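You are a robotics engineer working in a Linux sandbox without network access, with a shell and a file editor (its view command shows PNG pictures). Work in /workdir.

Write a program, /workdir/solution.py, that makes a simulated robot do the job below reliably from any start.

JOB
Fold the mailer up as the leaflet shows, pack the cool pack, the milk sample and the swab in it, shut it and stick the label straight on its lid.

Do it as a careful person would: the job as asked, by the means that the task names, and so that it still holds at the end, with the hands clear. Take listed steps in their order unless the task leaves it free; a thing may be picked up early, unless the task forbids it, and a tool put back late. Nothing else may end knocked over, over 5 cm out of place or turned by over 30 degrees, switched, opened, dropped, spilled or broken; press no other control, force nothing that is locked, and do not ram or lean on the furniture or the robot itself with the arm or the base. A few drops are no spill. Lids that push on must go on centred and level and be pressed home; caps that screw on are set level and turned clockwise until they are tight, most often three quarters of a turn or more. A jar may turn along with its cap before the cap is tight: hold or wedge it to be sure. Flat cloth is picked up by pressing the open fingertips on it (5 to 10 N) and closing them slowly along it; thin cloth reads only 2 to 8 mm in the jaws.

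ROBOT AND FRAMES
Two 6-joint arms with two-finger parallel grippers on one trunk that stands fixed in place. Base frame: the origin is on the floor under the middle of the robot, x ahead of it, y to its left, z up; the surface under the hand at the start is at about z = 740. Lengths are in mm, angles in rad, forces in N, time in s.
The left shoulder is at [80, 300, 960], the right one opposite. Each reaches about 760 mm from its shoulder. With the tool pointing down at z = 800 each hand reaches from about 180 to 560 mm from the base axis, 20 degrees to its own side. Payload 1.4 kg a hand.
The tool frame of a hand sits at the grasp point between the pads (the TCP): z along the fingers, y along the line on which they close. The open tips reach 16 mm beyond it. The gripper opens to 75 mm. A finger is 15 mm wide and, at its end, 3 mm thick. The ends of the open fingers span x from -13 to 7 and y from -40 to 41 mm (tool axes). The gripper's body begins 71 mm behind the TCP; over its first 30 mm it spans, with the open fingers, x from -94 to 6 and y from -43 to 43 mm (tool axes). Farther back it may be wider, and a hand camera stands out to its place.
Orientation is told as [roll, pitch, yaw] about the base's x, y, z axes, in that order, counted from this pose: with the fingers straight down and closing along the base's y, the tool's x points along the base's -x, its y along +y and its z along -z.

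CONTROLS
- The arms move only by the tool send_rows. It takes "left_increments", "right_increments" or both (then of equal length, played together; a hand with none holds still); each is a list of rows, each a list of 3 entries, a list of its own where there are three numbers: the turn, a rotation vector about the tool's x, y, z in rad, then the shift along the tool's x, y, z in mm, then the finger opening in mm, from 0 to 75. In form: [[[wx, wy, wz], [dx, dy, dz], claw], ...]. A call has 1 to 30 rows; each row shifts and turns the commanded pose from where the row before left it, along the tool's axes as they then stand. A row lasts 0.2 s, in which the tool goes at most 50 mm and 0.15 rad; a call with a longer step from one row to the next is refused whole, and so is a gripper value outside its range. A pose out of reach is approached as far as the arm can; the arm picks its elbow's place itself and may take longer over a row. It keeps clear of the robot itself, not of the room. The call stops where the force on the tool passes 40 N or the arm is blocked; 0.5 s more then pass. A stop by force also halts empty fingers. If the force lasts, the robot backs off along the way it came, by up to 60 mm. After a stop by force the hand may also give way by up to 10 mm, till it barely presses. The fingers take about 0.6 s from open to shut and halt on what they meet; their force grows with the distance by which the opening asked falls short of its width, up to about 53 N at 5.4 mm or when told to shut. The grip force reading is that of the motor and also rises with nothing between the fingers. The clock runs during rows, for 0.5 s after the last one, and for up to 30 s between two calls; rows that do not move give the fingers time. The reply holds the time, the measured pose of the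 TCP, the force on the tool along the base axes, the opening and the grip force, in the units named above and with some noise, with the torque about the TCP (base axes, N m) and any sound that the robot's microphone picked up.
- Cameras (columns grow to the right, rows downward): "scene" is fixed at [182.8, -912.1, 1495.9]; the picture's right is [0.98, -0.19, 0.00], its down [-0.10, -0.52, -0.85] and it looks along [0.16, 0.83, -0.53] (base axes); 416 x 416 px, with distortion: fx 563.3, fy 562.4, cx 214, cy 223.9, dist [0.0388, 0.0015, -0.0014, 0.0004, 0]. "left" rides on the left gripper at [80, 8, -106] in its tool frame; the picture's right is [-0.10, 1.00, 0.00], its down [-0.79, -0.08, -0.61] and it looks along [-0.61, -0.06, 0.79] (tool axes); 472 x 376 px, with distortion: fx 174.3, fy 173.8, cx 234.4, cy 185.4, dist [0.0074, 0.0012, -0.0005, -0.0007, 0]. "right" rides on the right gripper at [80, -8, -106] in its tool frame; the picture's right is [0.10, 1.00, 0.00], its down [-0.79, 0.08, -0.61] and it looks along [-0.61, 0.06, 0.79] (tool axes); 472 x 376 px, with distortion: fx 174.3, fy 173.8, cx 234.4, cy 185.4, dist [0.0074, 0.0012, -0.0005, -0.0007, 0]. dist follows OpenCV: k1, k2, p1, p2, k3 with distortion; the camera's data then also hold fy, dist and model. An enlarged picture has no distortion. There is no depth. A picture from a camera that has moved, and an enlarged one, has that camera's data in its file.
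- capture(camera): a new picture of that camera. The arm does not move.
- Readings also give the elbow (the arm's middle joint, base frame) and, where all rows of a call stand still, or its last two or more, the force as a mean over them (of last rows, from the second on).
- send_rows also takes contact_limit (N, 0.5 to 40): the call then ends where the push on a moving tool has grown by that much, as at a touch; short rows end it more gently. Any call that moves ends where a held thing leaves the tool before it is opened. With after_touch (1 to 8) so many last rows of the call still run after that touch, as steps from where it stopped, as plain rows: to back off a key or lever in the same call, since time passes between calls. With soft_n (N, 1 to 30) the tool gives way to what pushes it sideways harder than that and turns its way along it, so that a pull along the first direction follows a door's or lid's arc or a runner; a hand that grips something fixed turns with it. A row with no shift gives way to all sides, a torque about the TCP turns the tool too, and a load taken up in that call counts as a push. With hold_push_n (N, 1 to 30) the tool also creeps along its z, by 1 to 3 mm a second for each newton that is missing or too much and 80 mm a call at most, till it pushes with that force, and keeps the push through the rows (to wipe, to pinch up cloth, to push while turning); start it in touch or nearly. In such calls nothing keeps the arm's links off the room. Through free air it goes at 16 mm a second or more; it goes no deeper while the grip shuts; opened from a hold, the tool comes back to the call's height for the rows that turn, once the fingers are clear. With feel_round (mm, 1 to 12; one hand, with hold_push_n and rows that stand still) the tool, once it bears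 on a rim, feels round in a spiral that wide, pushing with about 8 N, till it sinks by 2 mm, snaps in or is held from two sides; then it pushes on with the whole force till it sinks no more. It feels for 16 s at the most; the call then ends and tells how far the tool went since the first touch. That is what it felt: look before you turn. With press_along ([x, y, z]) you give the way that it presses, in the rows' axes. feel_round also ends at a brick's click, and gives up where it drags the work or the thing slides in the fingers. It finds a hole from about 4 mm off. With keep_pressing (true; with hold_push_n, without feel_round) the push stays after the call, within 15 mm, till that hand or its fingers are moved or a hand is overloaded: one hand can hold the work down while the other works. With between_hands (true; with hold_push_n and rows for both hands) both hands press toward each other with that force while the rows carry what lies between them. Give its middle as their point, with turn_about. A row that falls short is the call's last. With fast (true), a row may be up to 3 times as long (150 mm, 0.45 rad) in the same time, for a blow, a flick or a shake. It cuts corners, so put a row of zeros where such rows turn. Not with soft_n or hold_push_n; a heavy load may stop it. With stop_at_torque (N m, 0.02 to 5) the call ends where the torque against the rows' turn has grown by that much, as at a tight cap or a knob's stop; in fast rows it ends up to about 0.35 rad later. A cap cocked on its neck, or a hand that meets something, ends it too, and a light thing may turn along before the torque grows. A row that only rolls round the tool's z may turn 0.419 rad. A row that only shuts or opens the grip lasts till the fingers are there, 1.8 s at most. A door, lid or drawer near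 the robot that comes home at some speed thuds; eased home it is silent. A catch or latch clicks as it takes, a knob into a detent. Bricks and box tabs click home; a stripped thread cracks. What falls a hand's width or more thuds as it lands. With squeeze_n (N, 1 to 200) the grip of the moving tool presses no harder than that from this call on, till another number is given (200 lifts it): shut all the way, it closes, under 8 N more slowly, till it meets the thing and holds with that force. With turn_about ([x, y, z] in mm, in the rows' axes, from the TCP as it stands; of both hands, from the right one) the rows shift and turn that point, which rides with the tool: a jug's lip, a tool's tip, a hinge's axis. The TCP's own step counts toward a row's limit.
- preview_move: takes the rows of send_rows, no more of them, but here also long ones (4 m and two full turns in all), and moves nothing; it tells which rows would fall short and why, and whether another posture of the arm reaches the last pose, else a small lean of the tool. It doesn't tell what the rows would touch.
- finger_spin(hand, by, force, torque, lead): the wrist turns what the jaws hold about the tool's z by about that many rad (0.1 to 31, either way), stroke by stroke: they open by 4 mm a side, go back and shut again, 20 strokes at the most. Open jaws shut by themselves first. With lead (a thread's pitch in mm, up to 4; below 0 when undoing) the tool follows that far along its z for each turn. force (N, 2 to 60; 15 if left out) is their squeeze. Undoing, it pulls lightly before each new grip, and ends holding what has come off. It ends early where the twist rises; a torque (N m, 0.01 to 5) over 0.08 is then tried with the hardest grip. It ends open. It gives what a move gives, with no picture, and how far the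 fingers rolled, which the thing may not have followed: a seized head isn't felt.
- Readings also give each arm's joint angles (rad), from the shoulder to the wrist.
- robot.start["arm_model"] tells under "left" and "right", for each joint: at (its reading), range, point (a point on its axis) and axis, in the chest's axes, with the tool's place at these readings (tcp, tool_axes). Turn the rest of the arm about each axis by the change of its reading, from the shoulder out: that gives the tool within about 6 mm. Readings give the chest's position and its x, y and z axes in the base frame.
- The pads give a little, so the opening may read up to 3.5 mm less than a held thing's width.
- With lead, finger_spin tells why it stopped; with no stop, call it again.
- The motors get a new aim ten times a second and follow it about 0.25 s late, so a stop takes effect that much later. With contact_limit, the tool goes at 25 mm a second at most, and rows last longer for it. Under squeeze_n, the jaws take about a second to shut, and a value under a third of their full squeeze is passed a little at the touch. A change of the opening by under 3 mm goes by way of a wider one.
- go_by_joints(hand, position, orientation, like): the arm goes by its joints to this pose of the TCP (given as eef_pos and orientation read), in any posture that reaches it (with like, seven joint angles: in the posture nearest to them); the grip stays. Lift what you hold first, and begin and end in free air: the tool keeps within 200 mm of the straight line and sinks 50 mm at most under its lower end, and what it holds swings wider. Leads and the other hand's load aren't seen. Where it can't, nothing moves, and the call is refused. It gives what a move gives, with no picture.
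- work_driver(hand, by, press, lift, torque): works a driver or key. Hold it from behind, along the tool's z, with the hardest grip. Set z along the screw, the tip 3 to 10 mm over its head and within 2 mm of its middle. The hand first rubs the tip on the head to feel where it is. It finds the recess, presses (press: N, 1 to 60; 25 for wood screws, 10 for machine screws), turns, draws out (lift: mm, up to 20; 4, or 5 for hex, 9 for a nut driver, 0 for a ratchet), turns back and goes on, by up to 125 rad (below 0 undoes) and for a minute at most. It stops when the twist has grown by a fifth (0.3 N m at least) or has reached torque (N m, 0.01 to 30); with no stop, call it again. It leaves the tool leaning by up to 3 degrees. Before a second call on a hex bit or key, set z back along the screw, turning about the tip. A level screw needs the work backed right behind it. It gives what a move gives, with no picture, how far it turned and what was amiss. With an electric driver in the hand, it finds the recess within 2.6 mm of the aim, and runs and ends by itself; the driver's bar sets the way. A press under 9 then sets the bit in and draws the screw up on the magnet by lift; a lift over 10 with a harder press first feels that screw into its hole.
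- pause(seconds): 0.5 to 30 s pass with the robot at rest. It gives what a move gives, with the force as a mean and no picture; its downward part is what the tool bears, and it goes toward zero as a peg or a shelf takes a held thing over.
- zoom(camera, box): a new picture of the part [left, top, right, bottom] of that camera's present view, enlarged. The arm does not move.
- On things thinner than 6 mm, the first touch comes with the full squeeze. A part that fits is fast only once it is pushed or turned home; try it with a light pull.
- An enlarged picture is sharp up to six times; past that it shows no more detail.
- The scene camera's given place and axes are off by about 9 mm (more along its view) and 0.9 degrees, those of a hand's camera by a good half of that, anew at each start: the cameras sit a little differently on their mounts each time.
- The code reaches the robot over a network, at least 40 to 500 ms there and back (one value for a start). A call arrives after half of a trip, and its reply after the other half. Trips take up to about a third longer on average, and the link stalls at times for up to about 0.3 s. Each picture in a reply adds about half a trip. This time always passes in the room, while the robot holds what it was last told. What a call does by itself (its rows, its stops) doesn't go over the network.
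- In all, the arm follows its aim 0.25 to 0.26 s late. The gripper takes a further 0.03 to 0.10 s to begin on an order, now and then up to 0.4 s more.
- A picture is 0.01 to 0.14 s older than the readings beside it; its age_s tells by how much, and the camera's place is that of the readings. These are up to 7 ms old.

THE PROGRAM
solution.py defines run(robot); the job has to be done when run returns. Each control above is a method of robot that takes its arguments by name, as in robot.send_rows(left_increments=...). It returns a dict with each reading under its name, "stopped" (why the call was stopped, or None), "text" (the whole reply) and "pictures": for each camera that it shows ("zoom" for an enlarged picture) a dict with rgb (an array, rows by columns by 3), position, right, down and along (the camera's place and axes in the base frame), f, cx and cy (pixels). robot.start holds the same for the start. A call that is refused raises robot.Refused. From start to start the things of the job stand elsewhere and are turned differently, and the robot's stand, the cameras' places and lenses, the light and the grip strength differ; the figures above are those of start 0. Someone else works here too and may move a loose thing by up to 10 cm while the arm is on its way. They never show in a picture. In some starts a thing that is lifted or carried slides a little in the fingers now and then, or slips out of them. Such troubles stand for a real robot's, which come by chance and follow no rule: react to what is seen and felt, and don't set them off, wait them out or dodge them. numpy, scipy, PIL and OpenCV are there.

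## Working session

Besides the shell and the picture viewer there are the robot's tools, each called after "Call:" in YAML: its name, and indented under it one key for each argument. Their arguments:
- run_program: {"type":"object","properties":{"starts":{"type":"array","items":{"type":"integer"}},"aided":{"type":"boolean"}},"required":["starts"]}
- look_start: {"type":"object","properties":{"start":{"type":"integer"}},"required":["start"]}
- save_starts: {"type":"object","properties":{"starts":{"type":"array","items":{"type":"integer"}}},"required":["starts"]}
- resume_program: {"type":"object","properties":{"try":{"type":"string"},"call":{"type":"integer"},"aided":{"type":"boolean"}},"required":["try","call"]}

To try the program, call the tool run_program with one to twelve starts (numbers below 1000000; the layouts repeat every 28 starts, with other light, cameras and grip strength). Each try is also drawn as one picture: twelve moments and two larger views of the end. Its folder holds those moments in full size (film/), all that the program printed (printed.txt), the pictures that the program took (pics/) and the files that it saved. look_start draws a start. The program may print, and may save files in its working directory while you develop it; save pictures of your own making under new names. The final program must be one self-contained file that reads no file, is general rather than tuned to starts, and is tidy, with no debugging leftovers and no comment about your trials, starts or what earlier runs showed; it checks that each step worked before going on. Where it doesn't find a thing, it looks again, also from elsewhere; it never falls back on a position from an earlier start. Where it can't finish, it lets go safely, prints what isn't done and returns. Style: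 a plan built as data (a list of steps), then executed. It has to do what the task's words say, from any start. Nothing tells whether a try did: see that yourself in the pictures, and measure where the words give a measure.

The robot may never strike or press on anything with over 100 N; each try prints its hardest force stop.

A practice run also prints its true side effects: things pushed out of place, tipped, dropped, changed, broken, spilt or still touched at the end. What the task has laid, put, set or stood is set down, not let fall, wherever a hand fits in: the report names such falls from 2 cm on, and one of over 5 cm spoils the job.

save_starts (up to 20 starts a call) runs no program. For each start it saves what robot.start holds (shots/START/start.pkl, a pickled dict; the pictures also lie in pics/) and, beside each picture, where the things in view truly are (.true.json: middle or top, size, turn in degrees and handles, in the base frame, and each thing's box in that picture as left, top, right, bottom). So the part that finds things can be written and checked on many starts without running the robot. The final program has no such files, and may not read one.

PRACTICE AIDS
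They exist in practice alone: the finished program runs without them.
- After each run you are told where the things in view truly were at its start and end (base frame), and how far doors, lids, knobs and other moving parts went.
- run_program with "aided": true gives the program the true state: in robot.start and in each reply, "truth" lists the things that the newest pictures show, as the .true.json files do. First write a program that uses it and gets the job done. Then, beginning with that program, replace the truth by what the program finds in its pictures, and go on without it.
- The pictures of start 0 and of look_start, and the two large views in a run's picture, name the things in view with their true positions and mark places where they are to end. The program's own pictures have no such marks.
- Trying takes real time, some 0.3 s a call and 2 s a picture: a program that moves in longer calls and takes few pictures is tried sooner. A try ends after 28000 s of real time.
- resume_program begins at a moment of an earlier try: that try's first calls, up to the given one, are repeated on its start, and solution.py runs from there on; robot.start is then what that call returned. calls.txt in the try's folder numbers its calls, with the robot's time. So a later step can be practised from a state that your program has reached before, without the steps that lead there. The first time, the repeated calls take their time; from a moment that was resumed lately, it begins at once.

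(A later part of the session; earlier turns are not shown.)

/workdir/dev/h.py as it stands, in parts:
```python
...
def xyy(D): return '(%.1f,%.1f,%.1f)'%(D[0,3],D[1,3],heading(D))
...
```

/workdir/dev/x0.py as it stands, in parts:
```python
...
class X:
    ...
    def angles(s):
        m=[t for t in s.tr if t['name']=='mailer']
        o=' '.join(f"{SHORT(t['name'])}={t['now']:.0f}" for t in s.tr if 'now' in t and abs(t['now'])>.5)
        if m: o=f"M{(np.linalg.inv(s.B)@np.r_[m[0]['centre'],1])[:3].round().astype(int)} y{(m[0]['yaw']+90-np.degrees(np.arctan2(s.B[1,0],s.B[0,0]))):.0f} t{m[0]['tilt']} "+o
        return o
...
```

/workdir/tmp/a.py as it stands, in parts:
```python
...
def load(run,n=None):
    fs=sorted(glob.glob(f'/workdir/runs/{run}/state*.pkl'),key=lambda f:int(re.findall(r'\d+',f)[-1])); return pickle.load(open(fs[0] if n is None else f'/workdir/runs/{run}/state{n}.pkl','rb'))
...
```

```bash
cd /workdir; cat src/d_rig*; cat dev/h.py; ls runs/088*; ls runs/088*/*
```

```text
# ---------------------------------------------------------------- moving

# A waypoint of the fingertips; what is left out stays as it was.
At = namedtuple("At", "p R grip push", defaults=(None,) * 4)
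# One row of a move: the pose asked for, the fingertips' aim, the opening and the push.
Order = namedtuple("Order", "sent aim grip push")

HAND_GAP, LINK_GAP, THING_GAP = 18, 22, 14


def row_between(A, B, grip):
    change = inverse(A) @ B
    return [rotvec_of(change[:3, :3]).tolist(), change[:3, 3].tolist(), float(grip)]


def rows_needed(A, B, shift, turn):
    return max(norm(B[:3, 3] - A[:3, 3]) / shift, norm(rotvec_of(A[:3, :3].T @ B[:3, :3])) / turn)


def camera_place(picture):
    axes = np.array([picture["right"], picture["down"], picture["along"]]).T
    return pose(picture["position"], Rotation.from_matrix(axes).as_matrix())


class Rig:
    """Moves the fingertips along waypoints, and finds free routes between them."""

    def __init__(self, robot):
        self.robot, self.reading, self.clicks = robot, robot.start, 0
        self.left, self.right = Arm("left"), Arm("right")
        self.arm = {1: self.left, -1: self.right}
        self.lens = robot.start["pictures"]
        for arm in self.arm.values():
            arm.mount = inverse(self.read(arm)) @ camera_place(self.lens[arm.name])
            self.take_stock(arm)

    def call(self, name, **arguments):
        try:
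            reply = getattr(self.robot, name)(**arguments)
        except self.robot.Refused as refusal:
            raise Trouble(f"{name} was refused: {refusal}")
        if "left_eef_pos" in reply:
            self.reading = reply
        self.clicks += str(reply.get("heard", "")).count("click")
        return reply

    def picture(self, camera, box=None):
        if box is None:
            return self.call("capture", camera=camera)["pictures"][camera]
        return self.call("zoom", camera=camera, box=[int(side) for side in box])["pictures"]["zoom"]

    def read(self, arm):
        turn = Rotation.from_euler("xyz", self.reading[arm.name + "_orientation"])
        return pose(self.reading[arm.name + "_eef_pos"], turn.as_matrix() @ FINGERS_DOWN)

    def tip(self, arm):
        return arm.tip_at(arm.joints(self.read(arm)))

    def felt(self, arm):
        return arm.felt(self.read(arm))

    def width(self, arm):
        return self.reading[arm.name + "_gripper_width"]

    def take_stock(self, arm):
        arm.sent, arm.aim, arm.push = self.read(arm), self.tip(arm), NONE

    def rein_in(self, arm):
        """After a stop it isn't known exactly what an arm was last told; this tells it anew."""
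        self.take_stock(arm)
        with suppress(Trouble):
            self.call("go_by_joints", hand=arm.name, position=list(self.reading[arm.name + "_eef_pos"]),
                      orientation=list(self.reading[arm.name + "_orientation"]))
            arm.astray = False

    def wait(self, seconds):
        self.call("pause", seconds=seconds)

    def move(self, paths, frame=np.eye(4), step=30, **options):
        """Plays each arm's waypoints (given in frame) together, step mm in a row at most."""
        now, orders = {arm: (arm.aim, arm.grip, arm.push) for arm in paths}, []
        for i in range(max(map(len, paths.values()))):
            then, count = {}, 1
            for arm, (tip, grip, push) in now.items():
                at = paths[arm][min(i, len(paths[arm]) - 1)]
                then[arm] = (pose(tip[:3, 3] if at.p is None else apply(frame, at.p),
                                  tip[:3, :3] if at.R is None else frame[:3, :3] @ at.R),
                             grip if at.grip is None else at.grip,
                             push if at.push is None else frame[:3, :3] @ at.push)
                count = max(count, rows_needed(tip, then[arm][0], step, 0.12), norm(then[arm][2] - push) / 3)
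            for t in np.linspace(0, 1, int(np.ceil(count - 1e-6)) + 1)[1:]:
                orders.append({})
                for arm in paths:
                    (A, g0, f0), (B, g1, f1) = now[arm], then[arm]
                    state = blend(A, B, t), g0 + (g1 - g0) * t, f0 + (f1 - f0) * t
                    orders[-1][arm] = Order(arm.command(*state), *state)
            now = then
        self.play(orders, options)

    def play(self, orders, options):
        """Sends the orders as rows.  A stop makes both arms forget what they were told."""
        while orders:
            rows, played = {arm.name + "_increments": [] for arm in orders[0]}, []
            while orders and len(played) < 30:
                need = max(rows_needed(arm.sent, order.sent, 49, 0.145) for arm, order in orders[0].items())
                for arm, order in orders[0].items():
                    sent = blend(arm.sent, order.sent, 1 / max(np.ceil(need), 1))
                    rows[arm.name + "_increments"].append(row_between(arm.sent, sent, order.grip))
                    arm.sent, arm.aim, arm.grip, arm.push = order._replace(sent=sent)
                played.append(orders[0] if need > 1 else orders.pop(0))
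            reply = self.call("send_rows", **rows, **options)
            stopped = reply["stopped"] or ("out of reach" if "out of reach" in reply["text"] else "")
            if stopped:
                idle = {arm: Order(arm.sent, arm.aim, arm.grip, arm.push) for arm in self.arm.values()}
                for arm in self.arm.values():
                    arm.astray = True
                    if reply["stopped"] or f"{arm.name} hand out of reach" in reply["text"]:
                        self.take_stock(arm)
                if "left the tool" not in stopped:
                    raise Trouble(f"a move ended early ({stopped})")
                done = int(re.search(r"row (\d+)", reply["text"])[1])
                orders = [idle | order for order in played[min(done, len(played) - 1):] + orders]

    def beside(self, arm):
        partner = self.arm[-arm.side]
        return cKDTree(partner.outline(partner.aim, partner.grip)), partner.links(partner.aim)

    def crowded(self, arm, tip, grip):
        """Whether the other arm is near this pose."""
        other, links = self.beside(arm)
        return arm.gap(tip, grip, other) < 40 or arm.link_gap(tip, links) < 55

    def allowed(self, arm, route):
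        """Whether the robot itself would follow the route."""
        route = route[::-1][::len(route) // 30 + 1][::-1]
        with suppress(Trouble):
            sent = [arm.sent] + [arm.command(M, arm.grip, NONE) for M in route]
            rows = [row_between(A, B, arm.grip) for A, B in zip(sent, sent[1:])]
            return "fall short" not in self.call("preview_move", **{arm.name + "_increments": rows})["text"]
        return False

    def route(self, arm, goal, grip, things, gap=THING_GAP):
        """A short route that is nowhere tighter than it has to be at its own ends.

        It leaves and arrives in a straight line, and goes by the joints in between.
        """
        things, (other, links) = cKDTree(things), self.beside(arm)
        start, goal = (arm.tip_at(arm.joints(arm.command(end, grip, NONE))) for end in (arm.aim, goal))
        grip = max(grip, arm.grip)

        def room(tip):
            hand = apply(tip, arm.hand(grip))
            return vec(arm.gap(tip, grip, other) - HAND_GAP, arm.link_gap(tip, links) - LINK_GAP,
                       arm.gap(tip, grip, things) - gap, hand[:, 2].min() - TABLE - gap, off_beam(hand).min() - 20)

        def sidings(end, count):
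            """Straight ways from an end that lose no room, each with its last posture."""
            least, found = room(end).clip(None, 0) - 2.5, [([end], arm.posture(end))]
            toward = unit((vec(60, 300 * arm.side, 0) - end[:3, 3]) * (1, 1, 0))
            for way in (UP, -end[:3, 2], unit(UP + toward), unit(UP + V * arm.side), unit(UP - U),
                        unit(UP + U), V * arm.side)[:count]:
                line = [end]
                for far in (5, 11, 19, 32, 48, 66, 86, 108, 130, 150):
                    line = line + [pose(way * far) @ end]
                    if (room(line[-1]) < least).any():
                        break
                    if far in (32, 66, 108, 150) and arm.reaches(line[-1], 2, grip):
                        found.append((line, arm.posture(line[-1])))
            return [(line, q) for line, q in found if room(line[-1]).min() > -3] or found

        def distance(a, b):
            return norm((a - b) * (450, 450, 350, 230, 180, 130))

        def swing(a, b):
            return np.linspace(a, b, 2 + int(distance(a, b) / 20))[1:]

        def length(line):
            return norm(line[-1][:3, 3] - line[0][:3, 3])

        def proposals(count, spreads):
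            leaving, arriving, found = sidings(start, count), sidings(goal, count), {}
            for spread in spreads:
                (out, a), (back, b) = (ways[chance.integers(len(ways))] for ways in (leaving, arriving))
                via = a + (b - a) * chance.random(6) + chance.normal(0, spread, 6) if spread else (a + b) / 2
                via = np.clip(via, JOINT_LOW + 0.1, JOINT_HIGH - 0.1)
                found[round(length(out) + length(back) + distance(a, via) + distance(via, b), 3)] = out, a, via, b, back
            return [found[cost] for cost in sorted(found)]

        chance, wide = np.random.default_rng(0), np.repeat([0, 0.15, 0.3, 0.5], 200)
        for count, spreads, slack in ((0, [0], 3), (1, [0] * 80, 3), (7, wide, 3), (7, wide, 8)):
            refused = 0
            for out, a, via, b, back in proposals(count, spreads):
                postures = np.vstack([swing(a, via), swing(via, b)])
                least = np.minimum(room(out[-1]), room(back[-1])).clip(None, 0) - slack
                if (count > 1 or least.min() > -7) and all((room(arm.tip_at(q)) > least).all() for q in chance.permutation(postures)):
                    route = out[2::2] + [arm.tip_at(q) for q in postures[-3::-2][::-1]] + back[::-2]
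                    if self.allowed(arm, route):
                        return route
                    if (refused := refused + 1) > 7:
                        break
        raise NoRoute(f"no free route for the {arm.name} hand")

    def travel(self, arm, goal, grip, things, gap=THING_GAP):
        """The joints' friction may end a fast move as a push would; the rest is then taken slowly."""
        for step in (44, 16):
            if arm.astray:
                self.rein_in(arm)
            route = self.route(arm, goal, grip, things, gap)
            try:
                return self.move({arm: [At(M[:3, 3], M[:3, :3], grip, NONE) for M in route]}, step=step)
            except Trouble:
                if step < 44:
                    raise
"""development harness: logs against the truth"""
import sys,os,pickle,re,traceback,inspect,time,glob,copy
sys.path.insert(0,'/workdir/dev')
from sol import *
import sol
np.set_printoptions(precision=1,suppress=True,linewidth=200)
TN={'mailer front wall':'front','mailer back wall':'back','mailer lid':'lid','mailer tuck flap':'tuck'}
for n,s in(('left',1),('right',-1)):
    for a,b in(('front ear','front ear'),('back ear','back ear'),('lid wing','wing'),('outer wall','outer'),('wall top','top'),('inner wall','inner')): TN[f'mailer {n} {a}']=(b,s)
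def short(k): return k if isinstance(k,str) else 'lr'[k[1]<0]+''.join(w[0] for w in k[0].split())
LOG=None
def log(*a):
    global LOG
    if LOG is None: LOG=open('log.txt','w')
    print(re.sub(r'\[ ','[',re.sub(' +',' ',' '.join(map(str,a)))).replace('. ',' ').replace('.]',']'),file=LOG,flush=True)
def true_place(tr):
    A=[];B=[]
    for t in tr:
        k=TN.get(t['name'])
        if k and PANELS[k].parent=='floor': A.append(PANELS[k].hinge[:2]); B.append(t['pivot'][:2])
    if len(A)<2:
        m=[t for t in tr if t['name']=='mailer']
        return on_table(*m[0]['centre'][:2],m[0]['yaw']+90) if m else None
    A=np.array(A);B=np.array(B,float); a=A-A.mean(0); b=B-B.mean(0); th=np.arctan2((a[:,0]*b[:,1]-a[:,1]*b[:,0]).sum(),(a*b).sum())
    return on_table(*(B.mean(0)-rot([0,0,th])[:2,:2]@A.mean(0)),np.degrees(th))
def xyy(D): return '(%.1f,%.1f,%.1f)'%(D[0,3],D[1,3],heading(D))
class DevRig(Rig):
    n=0; job=None; ang={}; things={}; P=None; shown={}; gauge=np.eye(4); chop=0; only=(); last=None; verbose=1
    def absorb(s,r):
        if r.get('truth'):
            tr=r['truth']; s.ang={**s.ang,**{TN[t['name']]:t['now'] for t in tr if t['name'] in TN}}
            s.things={**s.things,**{t['name']:t for t in tr if t['name'] not in TN}}
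            P=true_place(tr)
            if P is not None: s.P=P
    def call(s,name,**k):
        s.n+=1
        try: r=Rig.call(s,name,**k)
        except Trouble as e: s.n-=0; log('   REFUSED',e); raise
        s.absorb(r)
        if name=='preview_move':
            if 'fall short' in r['text']: log('   pv',r['text'][:200].replace('\n',' '))
        else:
            ex=[l for l in r['text'].split('\n') if not l.startswith(('left_','right_','time','chest','stops so far','left joints','right joints'))]
            if ex and 'time' in r and name in('send_rows','pause','go_by_joints'): log('   !!',str(ex)[:200])
        return r
    def picture(s,*a):
        s.last=Rig.picture(s,*a); return s.last
    def true_box(s): return Mailer(s.gauge@s.P,s.ang)
    def true_thing(s,n):
        t=s.things[n]; return s.gauge@pose((*t['centre'][:2],t['centre'][2]-(ITEMS[n].height/2 if n in ITEMS else 0)),about(UP,t['yaw']+90*(n=='label')))
    def state(s):
        new={k:v for k,v in s.ang.items() if abs(v-s.shown.get(k,0))>1.5}
        o=' '.join(f'{short(k)}={v:.0f}' for k,v in new.items()); s.shown={**s.shown,**new}
        if s.P is not None and s.job.box:
            D=inverse(s.job.box.place)@s.gauge@s.P
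            if norm(D[:2,3])>2 or abs(heading(D))>1.2: o='M(%.0f,%.0f,%.0f) '%(D[0,3],D[1,3],heading(D))+o
        m=s.things.get('mailer')
        if m and m['tilt']: o=f"t{m['tilt']} "+o
        return o
    def move(s,paths,*a,**k):
        n=max(map(len,paths.values())); fs=[]; f=sys._getframe(1)
        while f and len(fs)<7: fs.append(f.f_code.co_name); f=f.f_back
        if s.chop and n>s.chop and 'travel' not in fs[:2] and (not s.only or set(s.only)&set(fs)) and (a[1:2] or [0])[0]!=10:
            for i in range(0,n,s.chop): s.move({h:p[i:i+s.chop] or [At()] for h,p in paths.items()},*a,**k)
            return
        tag=[f for f in fs if f not in('go','both','move','play')][0]
        try: Rig.move(s,paths,*a,**k)
        finally:
            j=s.job
            if j.box and j.label is not None and s.verbose:
                old=s.shown; st=s.state()
                if tag not in('travel','lift_off') or old!=s.shown: log(s.n,tag,*[f"{a.name[0]}{j.where(a)[:3,3].round()}e{(j.where(a)-j.aimed(a))[:3,3].round()}"+(f"d{norm((a.sent-s.read(a))[:3,3]):.0f}" if norm((a.sent-s.read(a))[:3,3])>12 else '')+(f"g{s.width(a)}" if a.grip>0 or s.width(a)>.3 else '') for a in paths],'|',st)
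sol.Rig=DevRig
class Dev(Job):
    kept=[]
    def view(s,arm,*a,**k):
        v=Job.view(s,arm,*a,**k); v.raw=(s.rig.n,arm.name,{k:x for k,x in s.rig.last.items()},v.place.copy(),v.tint,v.slack,np.packbits(v.hidden)); return v
    def dump(s,tag,views,**more):
        r=s.rig; pickle.dump(dict(views=[v.raw for v in views if hasattr(v,'raw')],ang=r.ang,P=r.P,gauge=r.gauge,things=r.things,**more),open(f'{tag}{r.n:04d}.pkl','wb'))
    def save(s,tag=''):
        r=s.rig.robot; rd=s.rig.reading; s.rig.robot=None; s.rig.reading=None
        pickle.dump(s,open(f'state{s.rig.n}.pkl','wb')); s.rig.robot=r; s.rig.reading=rd; log('=====',s.rig.n,tag,'t=%.0f cpu=%.0f'%(rd['time'],time.process_time()))
BRIEF=None
def brief(*a):
    global BRIEF
    if BRIEF is None: BRIEF=open('brief.txt','w')
    print(*a,file=BRIEF,flush=True); log('##',*a)
class Watch(Dev):
    """the real job, compared with the truth; cheat mends what the eyes get wrong"""
    cheat=1
    def calibrate_arms(s):
        Dev.calibrate_arms(s); r=s.rig
        if r.P is not None: r.gauge=s.box.place@inverse(r.P); brief('gauge',xyy(inverse(r.P)@s.box.place))
    def survey_table(s):
        Dev.survey_table(s); s.views=[]; brief('edge',s.edge,'leaflet',xyy(s.leaflet),*[n[:4]+xyy(inverse(s.rig.true_thing(n))@P) for n,P in s.items.items() if n in s.rig.things])
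    def scan(s,*a):
        v=Dev.scan(s,*a); s.dump('scan',v); return v
    def inspect(s,arm,n,place):
        P=Dev.inspect(s,arm,n,place); r=s.rig
        if n in r.things:
            T=r.true_thing(n); brief(' ',r.n,'inspect',n,xyy(inverse(T)@P),'moved %.0f'%norm((P-place)[:2,3]))
            if s.cheat and norm((T-P)[:2,3])>12: brief('  FIX'); return T
        return P
    def track(s,views,far):
        prior=copy.deepcopy(s.box); s.dump('look',views,prior=prior,unsure=s.unsure,far=far); t=time.time(); ok=Dev.track(s,views,far); r=s.rig
        if r.P is None: return ok
        T=r.true_box(); D=inverse(T.place)@s.box.place; bad={k:s.box.angles[k]-T.angles[k] for k in NAMES if abs(s.box.angles[k]-T.angles[k])>(8 if k[0] in('top','inner') else 4)}
        fix=s.cheat and (not ok or norm(D[:2,3])>4 or abs(heading(D))>2.5 or any(abs(bad.get(k,0))>10 for k in s.unsure))
        brief(' ',r.n,'look','' if ok else 'UNSURE',xyy(D),'drift%.0f'%norm((T.place-prior.place)[:2,3]),' '.join(f'{short(k)}={T.angles[k]:.0f}' for k in s.unsure),'| err',' '.join(f'{short(k)}{v:+.0f}' for k,v in bad.items()),'FIX'*bool(fix))
        if fix: s.box=T; return True
        return ok
    def final_views(s):
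        with suppress(Trouble): s.let_go(); s.dump('final',s.box_views(),box=s.box)
    def slide(s,route): brief(' ',s.rig.n,'slide to',xyy(route[-1])); Dev.slide(s,route)
    def carry(s,n,g):
        Dev.carry(s,n,g)
        if n in s.rig.things: brief(' ',s.rig.n,'carried',n,xyy(s.items[n]),'err',xyy(inverse(s.items[n])@s.rig.true_thing(n)),'tilt',s.rig.things[n]['tilt'])
def play_plan(j,first=0,last=99):
    sol.print=lambda *a:brief('  TROUBLE',j.rig.n,blame()[:230])
    for i,st in list(enumerate(PLAN))[first:last]:
        if i>1: j.save(f'before {i}')
        brief(i,st.words,'@',j.rig.n)
        if not j.perform(st._replace(action=getattr(type(j),st.action.__name__))): brief('GAVE UP'); break
    j.save('end')
    if last>50: j.final_views()
    j.stand_back(); r=j.rig
    if r.P is not None:
        T=r.true_box(); brief('END cpu%.0f'%time.process_time(),' '.join(f'{short(k)}={v:.0f}' for k,v in T.angles.items()),*[n[:4]+xyy(inverse(T.place)@r.true_thing(n)) for n in [*ITEMS,'label'] if n in r.things])
def unraw(raw):
    n,name,p,place,white,slack,hid=raw; v=View(p,place.copy(),white-white[1],slack); v.hidden=np.unpackbits(hid)[:v.red.size].reshape(v.red.shape); v.rgb=p['rgb']; v.name=name; return v
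def begin(robot,state=None,cls=Dev):
    if state:
        j=pickle.load(open(glob.glob(f'/workdir/runs/{state[0]}*/state{state[1]}.pkl')[0],'rb')); j.rig.robot=robot; j.rig.reading=robot.start; j.__class__=cls; j.__dict__.setdefault('clicks_due',{}); return j
    j=cls(robot); j.rig.job=j; j.rig.absorb(robot.start); return j
def blame(): return ''.join(traceback.format_exc().splitlines(True)[-1:]).strip()+' @ '+' < '.join(f'{f.name}:{f.lineno}' for f in traceback.extract_tb(sys.exc_info()[2])[::-1])
def guarded(f):
    def run(robot):
        try: f(robot)
        except Exception: brief('CRASH',blame())
    return run
def resume(robot,cands,cls=None):
    """picks among (run, call) the one whose time is that of robot.start"""
    def t(c): return float([l for l in open(f'/workdir/runs/{c[0]}/calls.txt') if l.startswith(f'{c[1]} ')][0].split()[1])
    c=min(cands,key=lambda c:abs(t(c)-robot.start['time'])); brief('from',c); return begin(robot,c,cls or Watch)
brief.txt
calls.txt
film
film.png
log.txt
look0616.pkl
pics
printed.txt
solution.py
state584.pkl
state616.pkl
runs/088_start25/brief.txt
runs/088_start25/calls.txt
runs/088_start25/film.png
runs/088_start25/log.txt
runs/088_start25/look0616.pkl
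runs/088_start25/printed.txt
runs/088_start25/solution.py
runs/088_start25/state584.pkl
runs/088_start25/state616.pkl

runs/088_start25/film:
00_0s.png
01_42s.png
02_79s.png
03_122s.png
04_180s.png
05_259s.png
06_413s.png
07_580s.png
08_757s.png
09_888s.png
10_1039s.png
11_1199s.png

runs/088_start25/pics:
641_zoom.json
641_zoom.png
673_zoom.json
673_zoom.png
674_zoom.json
674_zoom.png
```

```bash
cd /workdir; cat runs/088_start25/log.txt | cut -c1-220; grep -n "shut_lid\|lid" runs/072_start19/log.txt | tail -30 | cut -c1-220; ls runs | tail -60 | tr '\n' ' '
```

```text
## from ('087_start25', 584)
===== 584 before 21 t=1132 cpu=1
## 21 shut the lid @ 584
587 press r[-40 -85 60]e[2 -1 -1]d30 | 
588 shut_lid r[-39 -85 61]e[3 -1 -0]d31 | 
591 shut_lid l[63 -52 163]e[8 0 2]g16.8 | lid=13
592 shut_lid l[30 -52 167]e[11 -0 3]g36.2 | back=91 lid=25
593 shut_lid l[-0 -52 154]e[7 0 2]g54.1 | lid=43
594 shut_lid l[-9 -52 146]e[5 0 2]g59.4 | lid=48
595 shut_lid r[-41 -125 84]e[1 -0 -1] | 
598 back_up r[71 -51 45]e[0 1 0] | 
599 shut_lid l[-18 -52 129]e[1 0 2]g55.3 r[68 -52 44]e[-2 -0 0] | M(2,-1,1) lid=56
600 shut_lid l[-24 -52 112]e[-5 -0 -0]d14g49.5 r[70 -52 43]e[-0 -0 -1] | M(3,-1,1) lid=65 tuck=52
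601 shut_lid l[-25 -52 104]e[-10 -0 -3]d21g44.5 r[72 -52 44]e[3 0 -0] | M(8,-1,1) lid=71
602 shut_lid l[-31 -53 89]e[-10 -1 -5]d20g44.4 r[72 -52 44]e[3 0 -0] | M(8,-1,1) lid=80
603 shut_lid l[-33 -52 81]e[-7 -0 -1]g44.2 r[74 -52 44]e[4 0 -0] | M(9,-2,1) lid=84 tuck=46
604 shut_lid l[-44 -50 86]e[-1 2 -0]g66.3 r[72 -52 43]e[1 -0 -1] | M(6,-2,-1) lid=74 tuck=44
605 shut_lid l[-48 -49 72]e[-1 3 -0]g66.3 r[72 -52 43]e[1 -0 -1] | M(6,-2,-1) lid=80 tuck=47
606 shut_lid l[-49 -48 61]e[-0 4 3]g66.2 r[72 -52 43]e[1 -0 -1] | M(6,-2,-1) lid=86 tuck=28
607 shut_lid l[-49 -46 58]e[-1 6 5]d19g66.1 r[72 -52 43]e[1 -0 -1] | M(6,-2,-1) 
609 back_off r[91 -52 46]e[-0 -0 1] | M(6,-2,-1) 
610 lift_off l[-48 -52 106]e[1 -0 3]g66.2 | M(7,-3,-1) lid=65 tuck=42
612 travel l[0 186 151]e[0 1 1]g66.2 | M(22,12,-9) lid=54
## 616 look (-0.7,-1.4,-0.1) drift25 lid=54 tuck=42 | err lid+4 tuck+9 lfe-9 lbe+12 rbe-4 
## TROUBLE 616 sol.Trouble: the lid stands at only 58 degrees @ check:1733 < shut_lid:2043 < perform:2101
## GAVE UP
===== 616 end t=1194 cpu=4
618 travel l[-109 254 211]e[1 -1 1]g66.2 | tuck=48
## END cpu5 floor=0 front=86 back=90 lid=54 tuck=48 lfe=90 lbe=90 lw=92 lo=90 lt=91 li=88 rfe=90 rbe=90 rw=92 ro=90 rt=92 ri=87 cool(-1.2,-28.4,2.0) milk(-3.2,36.5,10.0) swab(-4.5,-16.9,-38.0) labe(215.2,-202.5,-10.0)
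47:## 199 slide to (370.0,15.0,0.0)
50:206 slide l[-9 194 2]e[4 -4 0] r[38 -8 3]e[2 1 1] | M(6,75,9) 
245:## 18 fold the lid's left wing @ 613
251:## 629 look (0.8,-2.1,-0.3) drift6 lw=94 lid=-1 | err tuck+7 lfe-8 lbe-11 lo-4 rfe-7 ro-5 
253:## 19 fold the lid's right wing @ 629
254:632 pinch l[78 46 159]e[-0 -1 -1]g2.0 | M(-2,4,-1) lid=-2
259:## 645 look (0.5,1.6,0.1) drift7 rw=92 lid=-2 | err tuck+4 lfe-7 lbe-8 lw-5 lo-6 rfe-8 ro-5 
267:## 661 look (0.1,0.9,0.1) drift3 tuck=49 lid=-1 | err lfe-8 lbe-9 rfe-8 
269:## 21 shut the lid @ 661
271:668 shut_lid l[-43 -6 53]e[6 2 0]d21g65.7 r[71 -8 44]e[-0 0 0] | lid=98 tuck=80
273:## 677 look (-0.9,-0.4,-0.3) drift1 lid=98 tuck=80 | err lfe-8 lbe-10 rfe-8 
275:## 22 stick the label on the lid @ 677
286:## END cpu80 floor=0 front=87 back=84 lid=98 tuck=80 lfe=90 lbe=90 lw=94 lo=90 lt=84 li=95 rfe=90 rbe=90 rw=92 ro=90 rt=88 ri=92 cool(4.8,-34.9,2.3) milk(5.2,35.1,-153.7) swab(-4.6,-16.1,133.3) labe(0.3,-13.0,0.3)
060_start7 061_start7 062_start7 063_start7 064_start7 065_start7 066_start7 067_start7 068_start7 069_start7 070_start7 071_start7 072_start0 072_start1 072_start10 072_start12 072_start19 072_start22 072_start25 072_start4 072_start6 072_start9 073_start1 074_start1 075_start1 076_start1 077_start1 078_start1 079_start0 079_start10 079_start12 079_start14 079_start18 079_start22 079_start25 079_start4 079_start5 079_start6 079_start8 079_start9 080_start10 081_start10 082_start10 083_start4 084_start4 085_start4 086_start4 087_start0 087_start1 087_start10 087_start11 087_start12 087_start13 087_start15 087_start16 087_start17 087_start20 087_start25 087_start7 088_start25 
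```

View /workdir/runs/088_start25/film.png

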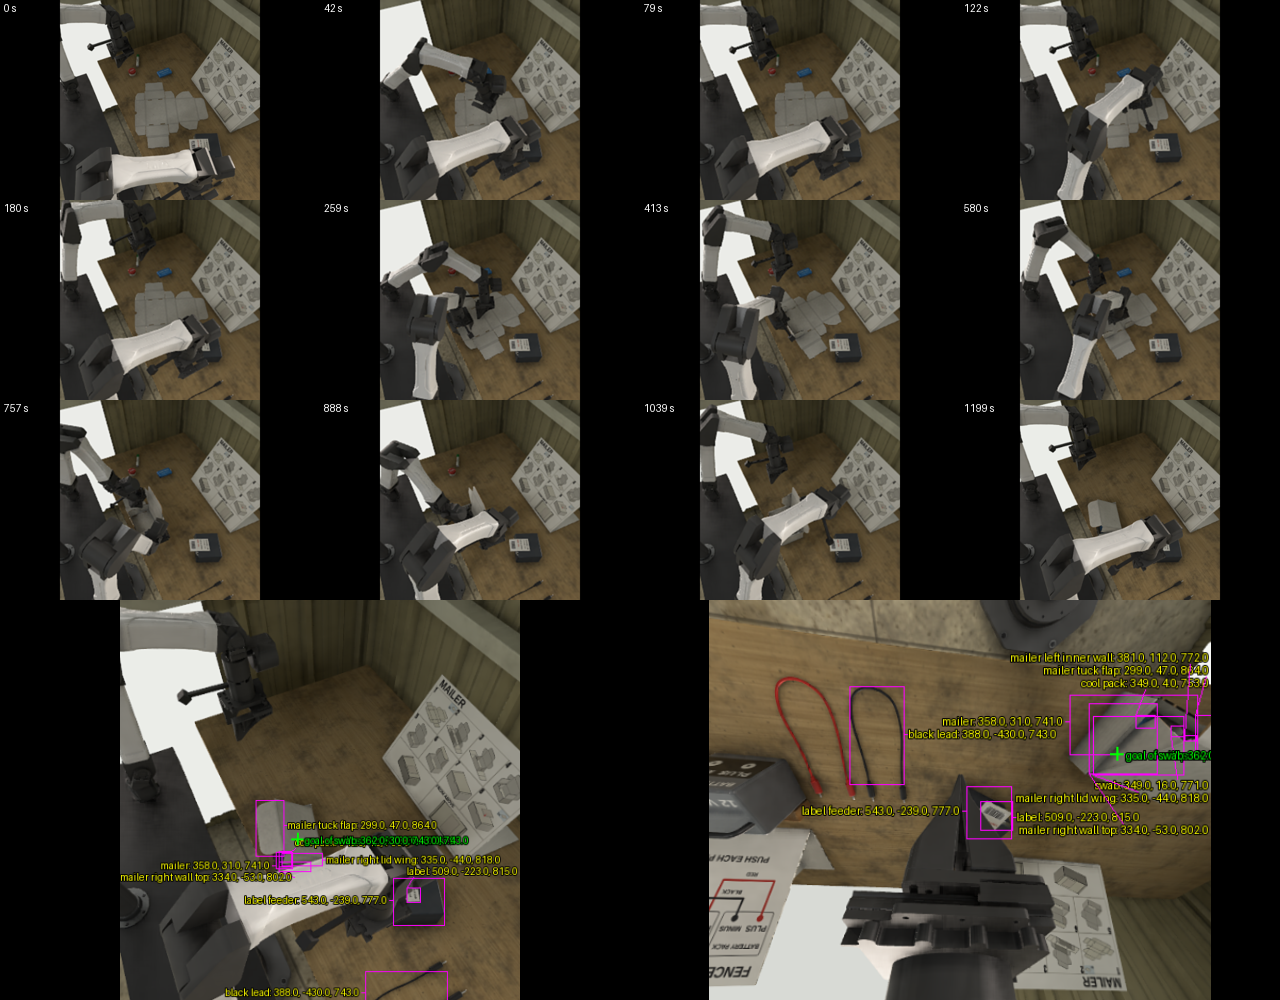

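```bash
cd /workdir; cat tmp/ed.py; cat src/c_things.py; sed -n 1,233p src/f_bench.py; python - <<'E'
import sys,pickle; sys.path.insert(0,'dev')
from h import *
for r,c in [('087_start25',584),('087_start16',593),('087_start7',545),('087_start20',573),('087_start11',592)]:
    j=pickle.load(open(f'runs/{r}/state{c}.pkl','rb')); print(r,xyy(j.box.place),{k:(round(j.box.angles[k]),round(j.rig.ang[k])) for k in('front','back','lid','tuck',('wing',1),('wing',-1))})
E
```

```text
import sys,glob
def sub(a,b,n=1):
    fs=[f for f in glob.glob('/workdir/src/*.py')+['/workdir/dev/h.py'] if a in open(f).read()]
    assert len(fs)==1,(len(fs),a[:80])
    s=open(fs[0]).read(); assert n is None or s.count(a)==n,(s.count(a),a[:80]); open(fs[0],'w').write(s.replace(a,b))
def method(name,new):
    """replace a def (by exact 'def name(' ) with new text"""
    import re
    fs=[f for f in glob.glob('/workdir/src/*.py') if re.search(r'^ {0,4}def '+name+r'\(',open(f).read(),re.M)]
    assert len(fs)==1,(fs,name)
    L=open(fs[0]).read().split('\n'); i=[k for k,l in enumerate(L) if re.match(r' {0,4}def '+name+r'\(',l)]; assert len(i)==1,i; i=i[0]
    ind=len(L[i])-len(L[i].lstrip()); j=i+1
    while j<len(L) and (not L[j].strip() or len(L[j])-len(L[j].lstrip())>ind): j+=1
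    while not L[j-1].strip(): j-=1
    new=new.strip('\n')
    L[i:j+(0 if new else 1)]=new.split('\n') if new else []; open(fs[0],'w').write('\n'.join(L))
def build():
    exec(open('/workdir/tmp/build.py').read())
# ---------------------------------------------------------------- the things to pack

class Mark(namedtuple("Mark", "colour height middle length width round outlined", defaults=[False, True])):
    """A coloured part of a thing, as seen from above; middle is along the thing's x."""

    def distance(self, points):
        """From the part's outline; below zero inside it."""
        corner = self.width / 2 if self.round else 2
        beyond = abs(points - (self.middle, 0)) - (self.length / 2, self.width / 2) + corner
        return np.linalg.norm(beyond.clip(0), axis=-1) + beyond.max(-1).clip(None, 0) - corner


class Item(namedtuple("Item", "length width height grip_height side_lean overhang turns marks")):
    """An item's frame is under its middle, with x along its length."""

    def points(self):
        points = block(self.length, self.width, self.height, 7)
        if self.length == self.width:
            points[:, :2] *= np.minimum(1, self.width / 2 / (np.hypot(*points[:, :2].T) + 1e-9))[:, None]
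        return points

    def grasps(self):
        """Poses of the fingertips on the item, each with a cost, the most natural first."""
        grasps = []
        for yaw in self.turns:
            for back in range(-30, 41, 10):
                for side in np.arange(-self.side_lean, self.side_lean + 1, 8):
                    for along in (0, -10, 10, -self.overhang, self.overhang) if self.overhang else (0,):
                        R = about(UP, yaw) @ stance(0, -back, side)
                        z = self.grip_height + self.width / 2 * abs(sin(side))
                        p = R[:, 2] * (z - self.height / 2) / R[2, 2] + about(UP, yaw) @ vec(along, 0, self.height / 2)
                        grasps.append((pose(p, R), abs(back) / 15 + abs(side) / 4 + (along / 9) ** 2))
        return sorted(grasps, key=lambda grasp: grasp[1])


ITEMS = {"cool pack": Item(96, 50, 20, 5, 8, 26, (0, 180), [Mark("blue", 10, 0, 90, 53)]),
         "milk sample": Item(46, 46, 34, 19, 0, 0, range(0, 360, 30), [Mark("red", 28, 0, 48, 48, True)]),
         "swab": Item(113, 20, 17, 3, 24, 32, (0, 180),
                      [Mark("green", 12, 44, 28, 20), Mark("pale", 11, -14, 88, 18)])}
PACKED = {"cool pack": pose((4, -27, CARD)),
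          "milk sample": pose((-2, 38, CARD)),
          "swab": pose((0, -17, CARD + 20), about(UP, -45))}

# The label's frame is in its middle, with x along it, away from the end that overhangs the feeder.
LABEL_MARKS = [Mark("pale", 0, 0, 90, 60), Mark("dark", 0, 74, 40, 100, outlined=False)]
LABEL_LEVEL = TABLE + 75
FEEDER = np.vstack([block(126, 120, 75) + (37, 0, -75), block(100, 70, 4)])

LEAFLET = lattice((0, -220, 0), (0, 220, 330), 14).reshape(-1, 3) @ about(V, 12).T
WALL = lattice((100, 0, TABLE), (760, 0, 1300), 20).reshape(-1, 3)
# ---------------------------------------------------------------- keeping track

class Bench:
    """What is known of the things on the table, and the looking that keeps it true."""

    def __init__(self, robot):
        self.rig = Rig(robot)
        self.left, self.right, self.arm = self.rig.left, self.rig.right, self.rig.arm
        self.tint = dict.fromkeys(("left", "right", "scene"), USUAL_TINT)
        self.box = self.label = self.leaflet = self.edge = None
        self.items, self.packed, self.views, self.unsure, self.clicks_due = {}, {}, [], {}, {}

    def fixtures(self):
        """Points on the wall, the leaflet and the label feeder, or wherever they may be."""
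        wall = WALL + self.wall() * V
        if self.label is None:
            low = lattice((150, -620, TABLE + 78), (750, 460, TABLE + 78), 18).reshape(-1, 3)
            return np.vstack([wall, low] + [apply(on_table(585, y, 0), LEAFLET) for y in (-300, 100)])
        return np.vstack([wall, apply(self.leaflet, LEAFLET), apply(self.label, FEEDER)])

    def wall(self):
        """How near a wall may be on the left; the leaflet stands in the middle of the table."""
        return 465 if self.leaflet is None else self.leaflet[1, 3] + 625

    def obstacles(self, but=None):
        places = self.items | {name: self.box.place @ place for name, place in self.packed.items()}
        items = [apply(place, ITEMS[name].points()) for name, place in places.items() if name != but]
        return np.vstack([self.fixtures()] + items + ([self.box.points()] if self.box else []))

    def travel(self, arm, goal, grip=None, but=None):
        """Takes a hand to goal by a free route; an idle hand in its way is parked first."""
        grip, partner = arm.grip if grip is None else grip, self.arm[-arm.side]
        if not partner.engaged and self.rig.crowded(arm, goal, grip):
            self.park(partner)
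        try:
            self.rig.travel(arm, goal, grip, self.obstacles(but))
        except NoRoute:
            if partner.engaged:
                raise
            self.park(partner)
            self.rig.travel(arm, goal, grip, self.obstacles(but))

    def go_to_any(self, arm, tips, grip=None):
        """Takes a hand to the first of these poses that is free and within its reach."""
        things = cKDTree(self.obstacles())
        for tip in tips:
            with suppress(NoRoute):
                if arm.reaches(tip, 3, arm.grip) and arm.gap(tip, arm.grip, things) > 16:
                    return self.travel(arm, tip, grip)
        raise NoRoute(f"the {arm.name} hand has nowhere to go")

    def park(self, arm):
        self.rig.travel(arm, pose((330, 300 * arm.side, 950), stance()), arm.grip, self.obstacles())

    def masked(self, view):
        for arm in self.arm.values():
            tip = self.rig.tip(arm)
            view.hide(apply(tip, arm.hand(self.rig.width(arm))), 10)
            view.hide(arm.links(tip), 45)
        return view

    def view(self, arm, points=None, slack=1):
        """A new view from a hand's camera, enlarged as far as still holds the points."""
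        q, lens, frame = arm.joints(self.rig.read(arm)), self.rig.lens[arm.name], None
        if points is not None:
            local, size = apply(inverse(arm.camera(q)), points), vec(*lens["rgb"].shape[1::-1])
            pixels = (local[:, :2] / local[:, 2:].clip(20) * lens["f"] + (lens["cx"], lens["cy"])).clip(0, size)
            half = size / 2 * np.clip(((np.ptp(pixels, axis=0) + 24) / size).max(), 0.25, 1)
            middle = ((pixels.min(0) + pixels.max(0)) / 2).clip(half, size - half)
            frame = np.r_[middle - half, middle + half].round()
        picture = self.rig.picture(arm.name, frame)
        q = arm.joints(camera_place(picture) @ inverse(arm.mount))
        return self.masked(View(picture, arm.camera(q), self.tint[arm.name], slack))

    def scene_view(self):
        picture = self.rig.picture("scene")
        return self.masked(View(picture, camera_place(picture), self.tint["scene"]))

    def view_from(self, arm, tips, points=None):
        self.go_to_any(arm, tips)
        return self.view(arm, points)

    def find_mailer(self):
        views = [self.scene_view()] + [self.view(arm) for arm in self.arm.values()]
        for arm in (self.left, self.right, None):
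            place, score = find_blank(views)
            if score > 0.3:
                self.box = Mailer(place)
                return
            if arm:
                views.append(self.view_from(arm, [pose((340, 190 * arm.side, 960), stance(0, 0, 15 * arm.side))]))
        raise Trouble("the mailer isn't to be seen")

    def stations(self, arm, count):
        """Poses from which a hand sees the blank, as unlike each other as they can be."""
        chance, things, found = np.random.default_rng(arm.side + 1), cKDTree(self.obstacles()), []
        for _ in range(500):
            yaw, lean_u, lean_v = chance.uniform((-100, -42, -12), (65, 22, 50))
            target = apply(self.box.place, chance.uniform((-30, -50, 0), (90, 50, 0)))
            tip = arm.sighting(target, stance(yaw * arm.side, lean_u, lean_v * arm.side), chance.uniform(260, 380))
            if tip[2, 3] > TABLE + 100 and len(found) < 4 * count and arm.reaches(tip, 7, 75):
                if arm.gap(tip, 75, things) > 24 and not self.rig.crowded(arm, tip, 75):
                    found.append(arm.posture(tip))
        chosen = [arm.posture(arm.aim)]
        while len(chosen) <= min(count, len(found)):
            chosen.append(max(found, key=lambda q: min(norm(q - other) for other in chosen)))
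        q = chosen.pop(0)
        while chosen:
            q = chosen.pop(np.linalg.norm(np.subtract(chosen, q), axis=1).argmin())
            yield arm.tip_at(q)

    def sight_blank(self, arm):
        """Where the camera is, going by the blank alone: a view, or None if that doesn't fit."""
        view = self.view(arm, slack=25)
        swivel_to_blank(view, self.box)
        if fit_mailer(self.box, [view], np.zeros(20), (20, 14, 9, 6, 4, 3, 2, 2))[2] < 35:
            return None
        self.tint[arm.name] = (self.tint[arm.name] + view.tint_at(self.box.points())) / 2
        return view

    def sight_fingertips(self, arm):
        spot = apply(self.box.place, 20 * U) - 45 * U
        self.travel(arm, pose(spot + 105 * UP, stance()), 75)
        self.rig.move({arm: [At(spot + 65 * UP), At()]})
        view = self.view(arm, apply(self.rig.tip(arm), lattice((-30, -55, 0), (30, 55, 0), 10).reshape(-1, 3)))
        self.rig.move({arm: [At(spot + 105 * UP)]})
        return view, find_fingertips(view, arm.mount)

    def calibrate_arms(self):
        """Learns how far the arms' readings are off, with the flat blank as the measure."""
        self.find_mailer()
        sightings, tips, self.views = [], {}, []
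        for arm in self.arm.values():
            self.park(self.arm[-arm.side])
            for tip in self.stations(arm, 17):
                with suppress(NoRoute):
                    self.rig.travel(arm, tip, 75, self.obstacles())
                    if view := self.sight_blank(arm):
                        self.views.append(view)
                        sightings.append((arm, arm.joints(self.rig.read(arm)), inverse(self.box.place) @ view.place))
            if sum(own is arm for own, _, _ in sightings) < 10:
                raise Trouble(f"the {arm.name} camera has seen too little of the blank")
            tips[arm] = self.sight_fingertips(arm)
        self.box.place, misfits = calibrate(self.box.place, sightings, tips)
        for view, (_, _, camera) in zip(self.views, sightings):
            view.move_to(self.box.place @ camera)
        for arm in self.arm.values():
            arm.aim = self.rig.tip(arm)
            self.rig.move({arm: [At()]})
        if np.percentile(misfits, 70) > 3.5:
            raise Trouble("the views of the blank don't agree")

    def scan(self, arm, attempt=0):
        """Views of the table on this arm's side; from other places at each attempt."""
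        s, shift = arm.side, 35 * vec(sin(120 * attempt), cos(120 * attempt) - 1)
        outermost = min(420, self.wall() - 140) if s > 0 else 420
        views = []
        for x, y, yaw, lean in ((400, 200, -80, -5), (370, outermost, -85, 0), (450, 290, 0, -12)):
            with suppress(NoRoute):
                views.append(self.view_from(arm, [pose((*(vec(x, y) + shift) * (1, s), z), stance(yaw * s, lean))
                                                  for z in (975, 950, 925)]))
        return views or [self.view(arm)]

    def search(self, views, marks, level):
        """Roughly where a thing with these marks stands, anywhere before the leaflet."""
        ahead, aside, _ = np.moveaxis(apply(inverse(self.leaflet), np.insert(TABLE_GRID, 2, TABLE, -1)), -1, 0)
        allowed = (TABLE_GRID[..., 0] > self.edge - 30) & ((ahead < 0) | (abs(aside) > 260))
        return max((find_marks(view, marks, level, allowed) for view in views), key=lambda found: found[1])

    def survey_table(self):
        """Finds the table's edge, the leaflet, the label and the things to pack."""
        left, right = self.scan(self.left), self.scan(self.right)
        views = left + right + self.views[::3]
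        self.leaflet, self.edge = find_leaflet(views), find_table_edge(views)
        self.label = self.inspect(self.right, "label", self.search(right, LABEL_MARKS, LABEL_LEVEL)[0])
        for name, item in ITEMS.items():
            place, score = self.search(left, item.marks, TABLE)
            self.items[name] = place if score > 0.35 else self.inspect(self.left, name, place)

    def inspect(self, arm, name, place):
        """The exact place of the label or an item, seen from close by; if it has gone, it is sought."""
        marks, level = (ITEMS[name].marks, TABLE) if name in ITEMS else (LABEL_MARKS, LABEL_LEVEL)
        for attempt in range(4):
            if attempt:
                place = self.search(self.scan(arm, attempt - 1), marks, level)[0]
            bearing = np.degrees(np.arctan2(place[1, 3] - 300 * arm.side, place[0, 3] - 60))
            tips = [arm.sighting(place[:3, 3], about(UP, bearing) @ stance(yaw * arm.side, lean, 0), far)
                    for lean in (8, -5, -18, -30) for yaw in (0, -80) for far in (240, 290)]
            with suppress(NoRoute):
                view = self.view_from(arm, tips, apply(place, block(190, 190, 30, 60)))
                place, score = fit_marks([view], marks, place)
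                if score > 0.45:
                    return place
        raise Trouble(f"the {name} isn't to be seen")

    def box_views(self):
        """Views of the mailer from the hands that are free, each from its own side."""
        free = [arm for arm in self.arm.values() if not arm.engaged]
        middle = pose(self.box.place[:3, 3], about(UP, np.clip(wrap(heading(self.box.place)), -15, 15)))
        for arm in free:
            s = arm.side
            self.go_to_any(arm, [middle @ pose((u, v * s, z), stance(0, lean, 15 * s)) for z in (150, 185)
                                 for u, lean in ((0, 0), (25, 6), (-40, -8), (55, 10)) for v in (185, 150, 225)])
        return [self.view(arm, self.box.points()) for arm in free]

    def expect(self, flap, angle, least, most, along_with=({},)):
        """Notes where a flap is likely to be, and between which angles the next look has to seek it."""
        self.box.angles[flap] = angle
        self.unsure[flap] = [{flap: other} | shape for other in np.arange(least, most + 1, 5) for shape in along_with]

    def look(self, far=0):
        """Brings the mailer's place and folds up to date; it may have gone as far as this, in mm."""
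        for far in (far, 120):
            if self.track(views := self.box_views(), far):
                self.unsure = {}
                return views
        raise Trouble("the mailer isn't as it should be")

    def track(self, views, far):
        box = self.box
        if far:
            box = seek_mailer(box, views, far, max(int(far / 14), 4))
        spread = np.r_[8, 8, 3, 0, [12 if name in self.unsure else 3 for name in NAMES[1:]]]
        box = Mailer(fit_mailer(box, views, spread, (12, 8, 5))[0].place, box.angles)
        for flap in NAMES:
            if self.unsure.get(flap):
                box = max((box.bent(shape) for shape in self.unsure[flap]),
                          key=lambda guess: np.dot(agreement(guess, views, offspring(flap)), (1, -0.25)))
        box = fit_mailer(box, views, spread, (6, 4, 3, 2, 2))[0]
        found, expected = agreement(box, views)
        if found > 0.4 * expected:
            self.box = box
        return self.box is box
087_start25 (341.4,16.7,-7.6) {'front': (84, 85), 'back': (83, 85), 'lid': (3, 0), 'tuck': (48, 48), ('wing', 1): (91, 92), ('wing', -1): (93, 92)}
087_start16 (392.4,22.4,-2.1) {'front': (84, 85), 'back': (83, 84), 'lid': (-5, -8), 'tuck': (50, 49), ('wing', 1): (92, 94), ('wing', -1): (94, 92)}
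087_start7 (367.0,7.2,-3.7) {'front': (85, 85), 'back': (83, 85), 'lid': (2, 0), 'tuck': (49, 49), ('wing', 1): (93, 93), ('wing', -1): (93, 93)}
087_start20 (353.6,1.7,-6.0) {'front': (86, 85), 'back': (84, 85), 'lid': (2, 0), 'tuck': (48, 50), ('wing', 1): (91, 93), ('wing', -1): (94, 94)}
087_start11 (352.5,29.4,-7.6) {'front': (85, 84), 'back': (83, 84), 'lid': (4, 1), 'tuck': (47, 48), ('wing', 1): (91, 90), ('wing', -1): (93, 95)}
```

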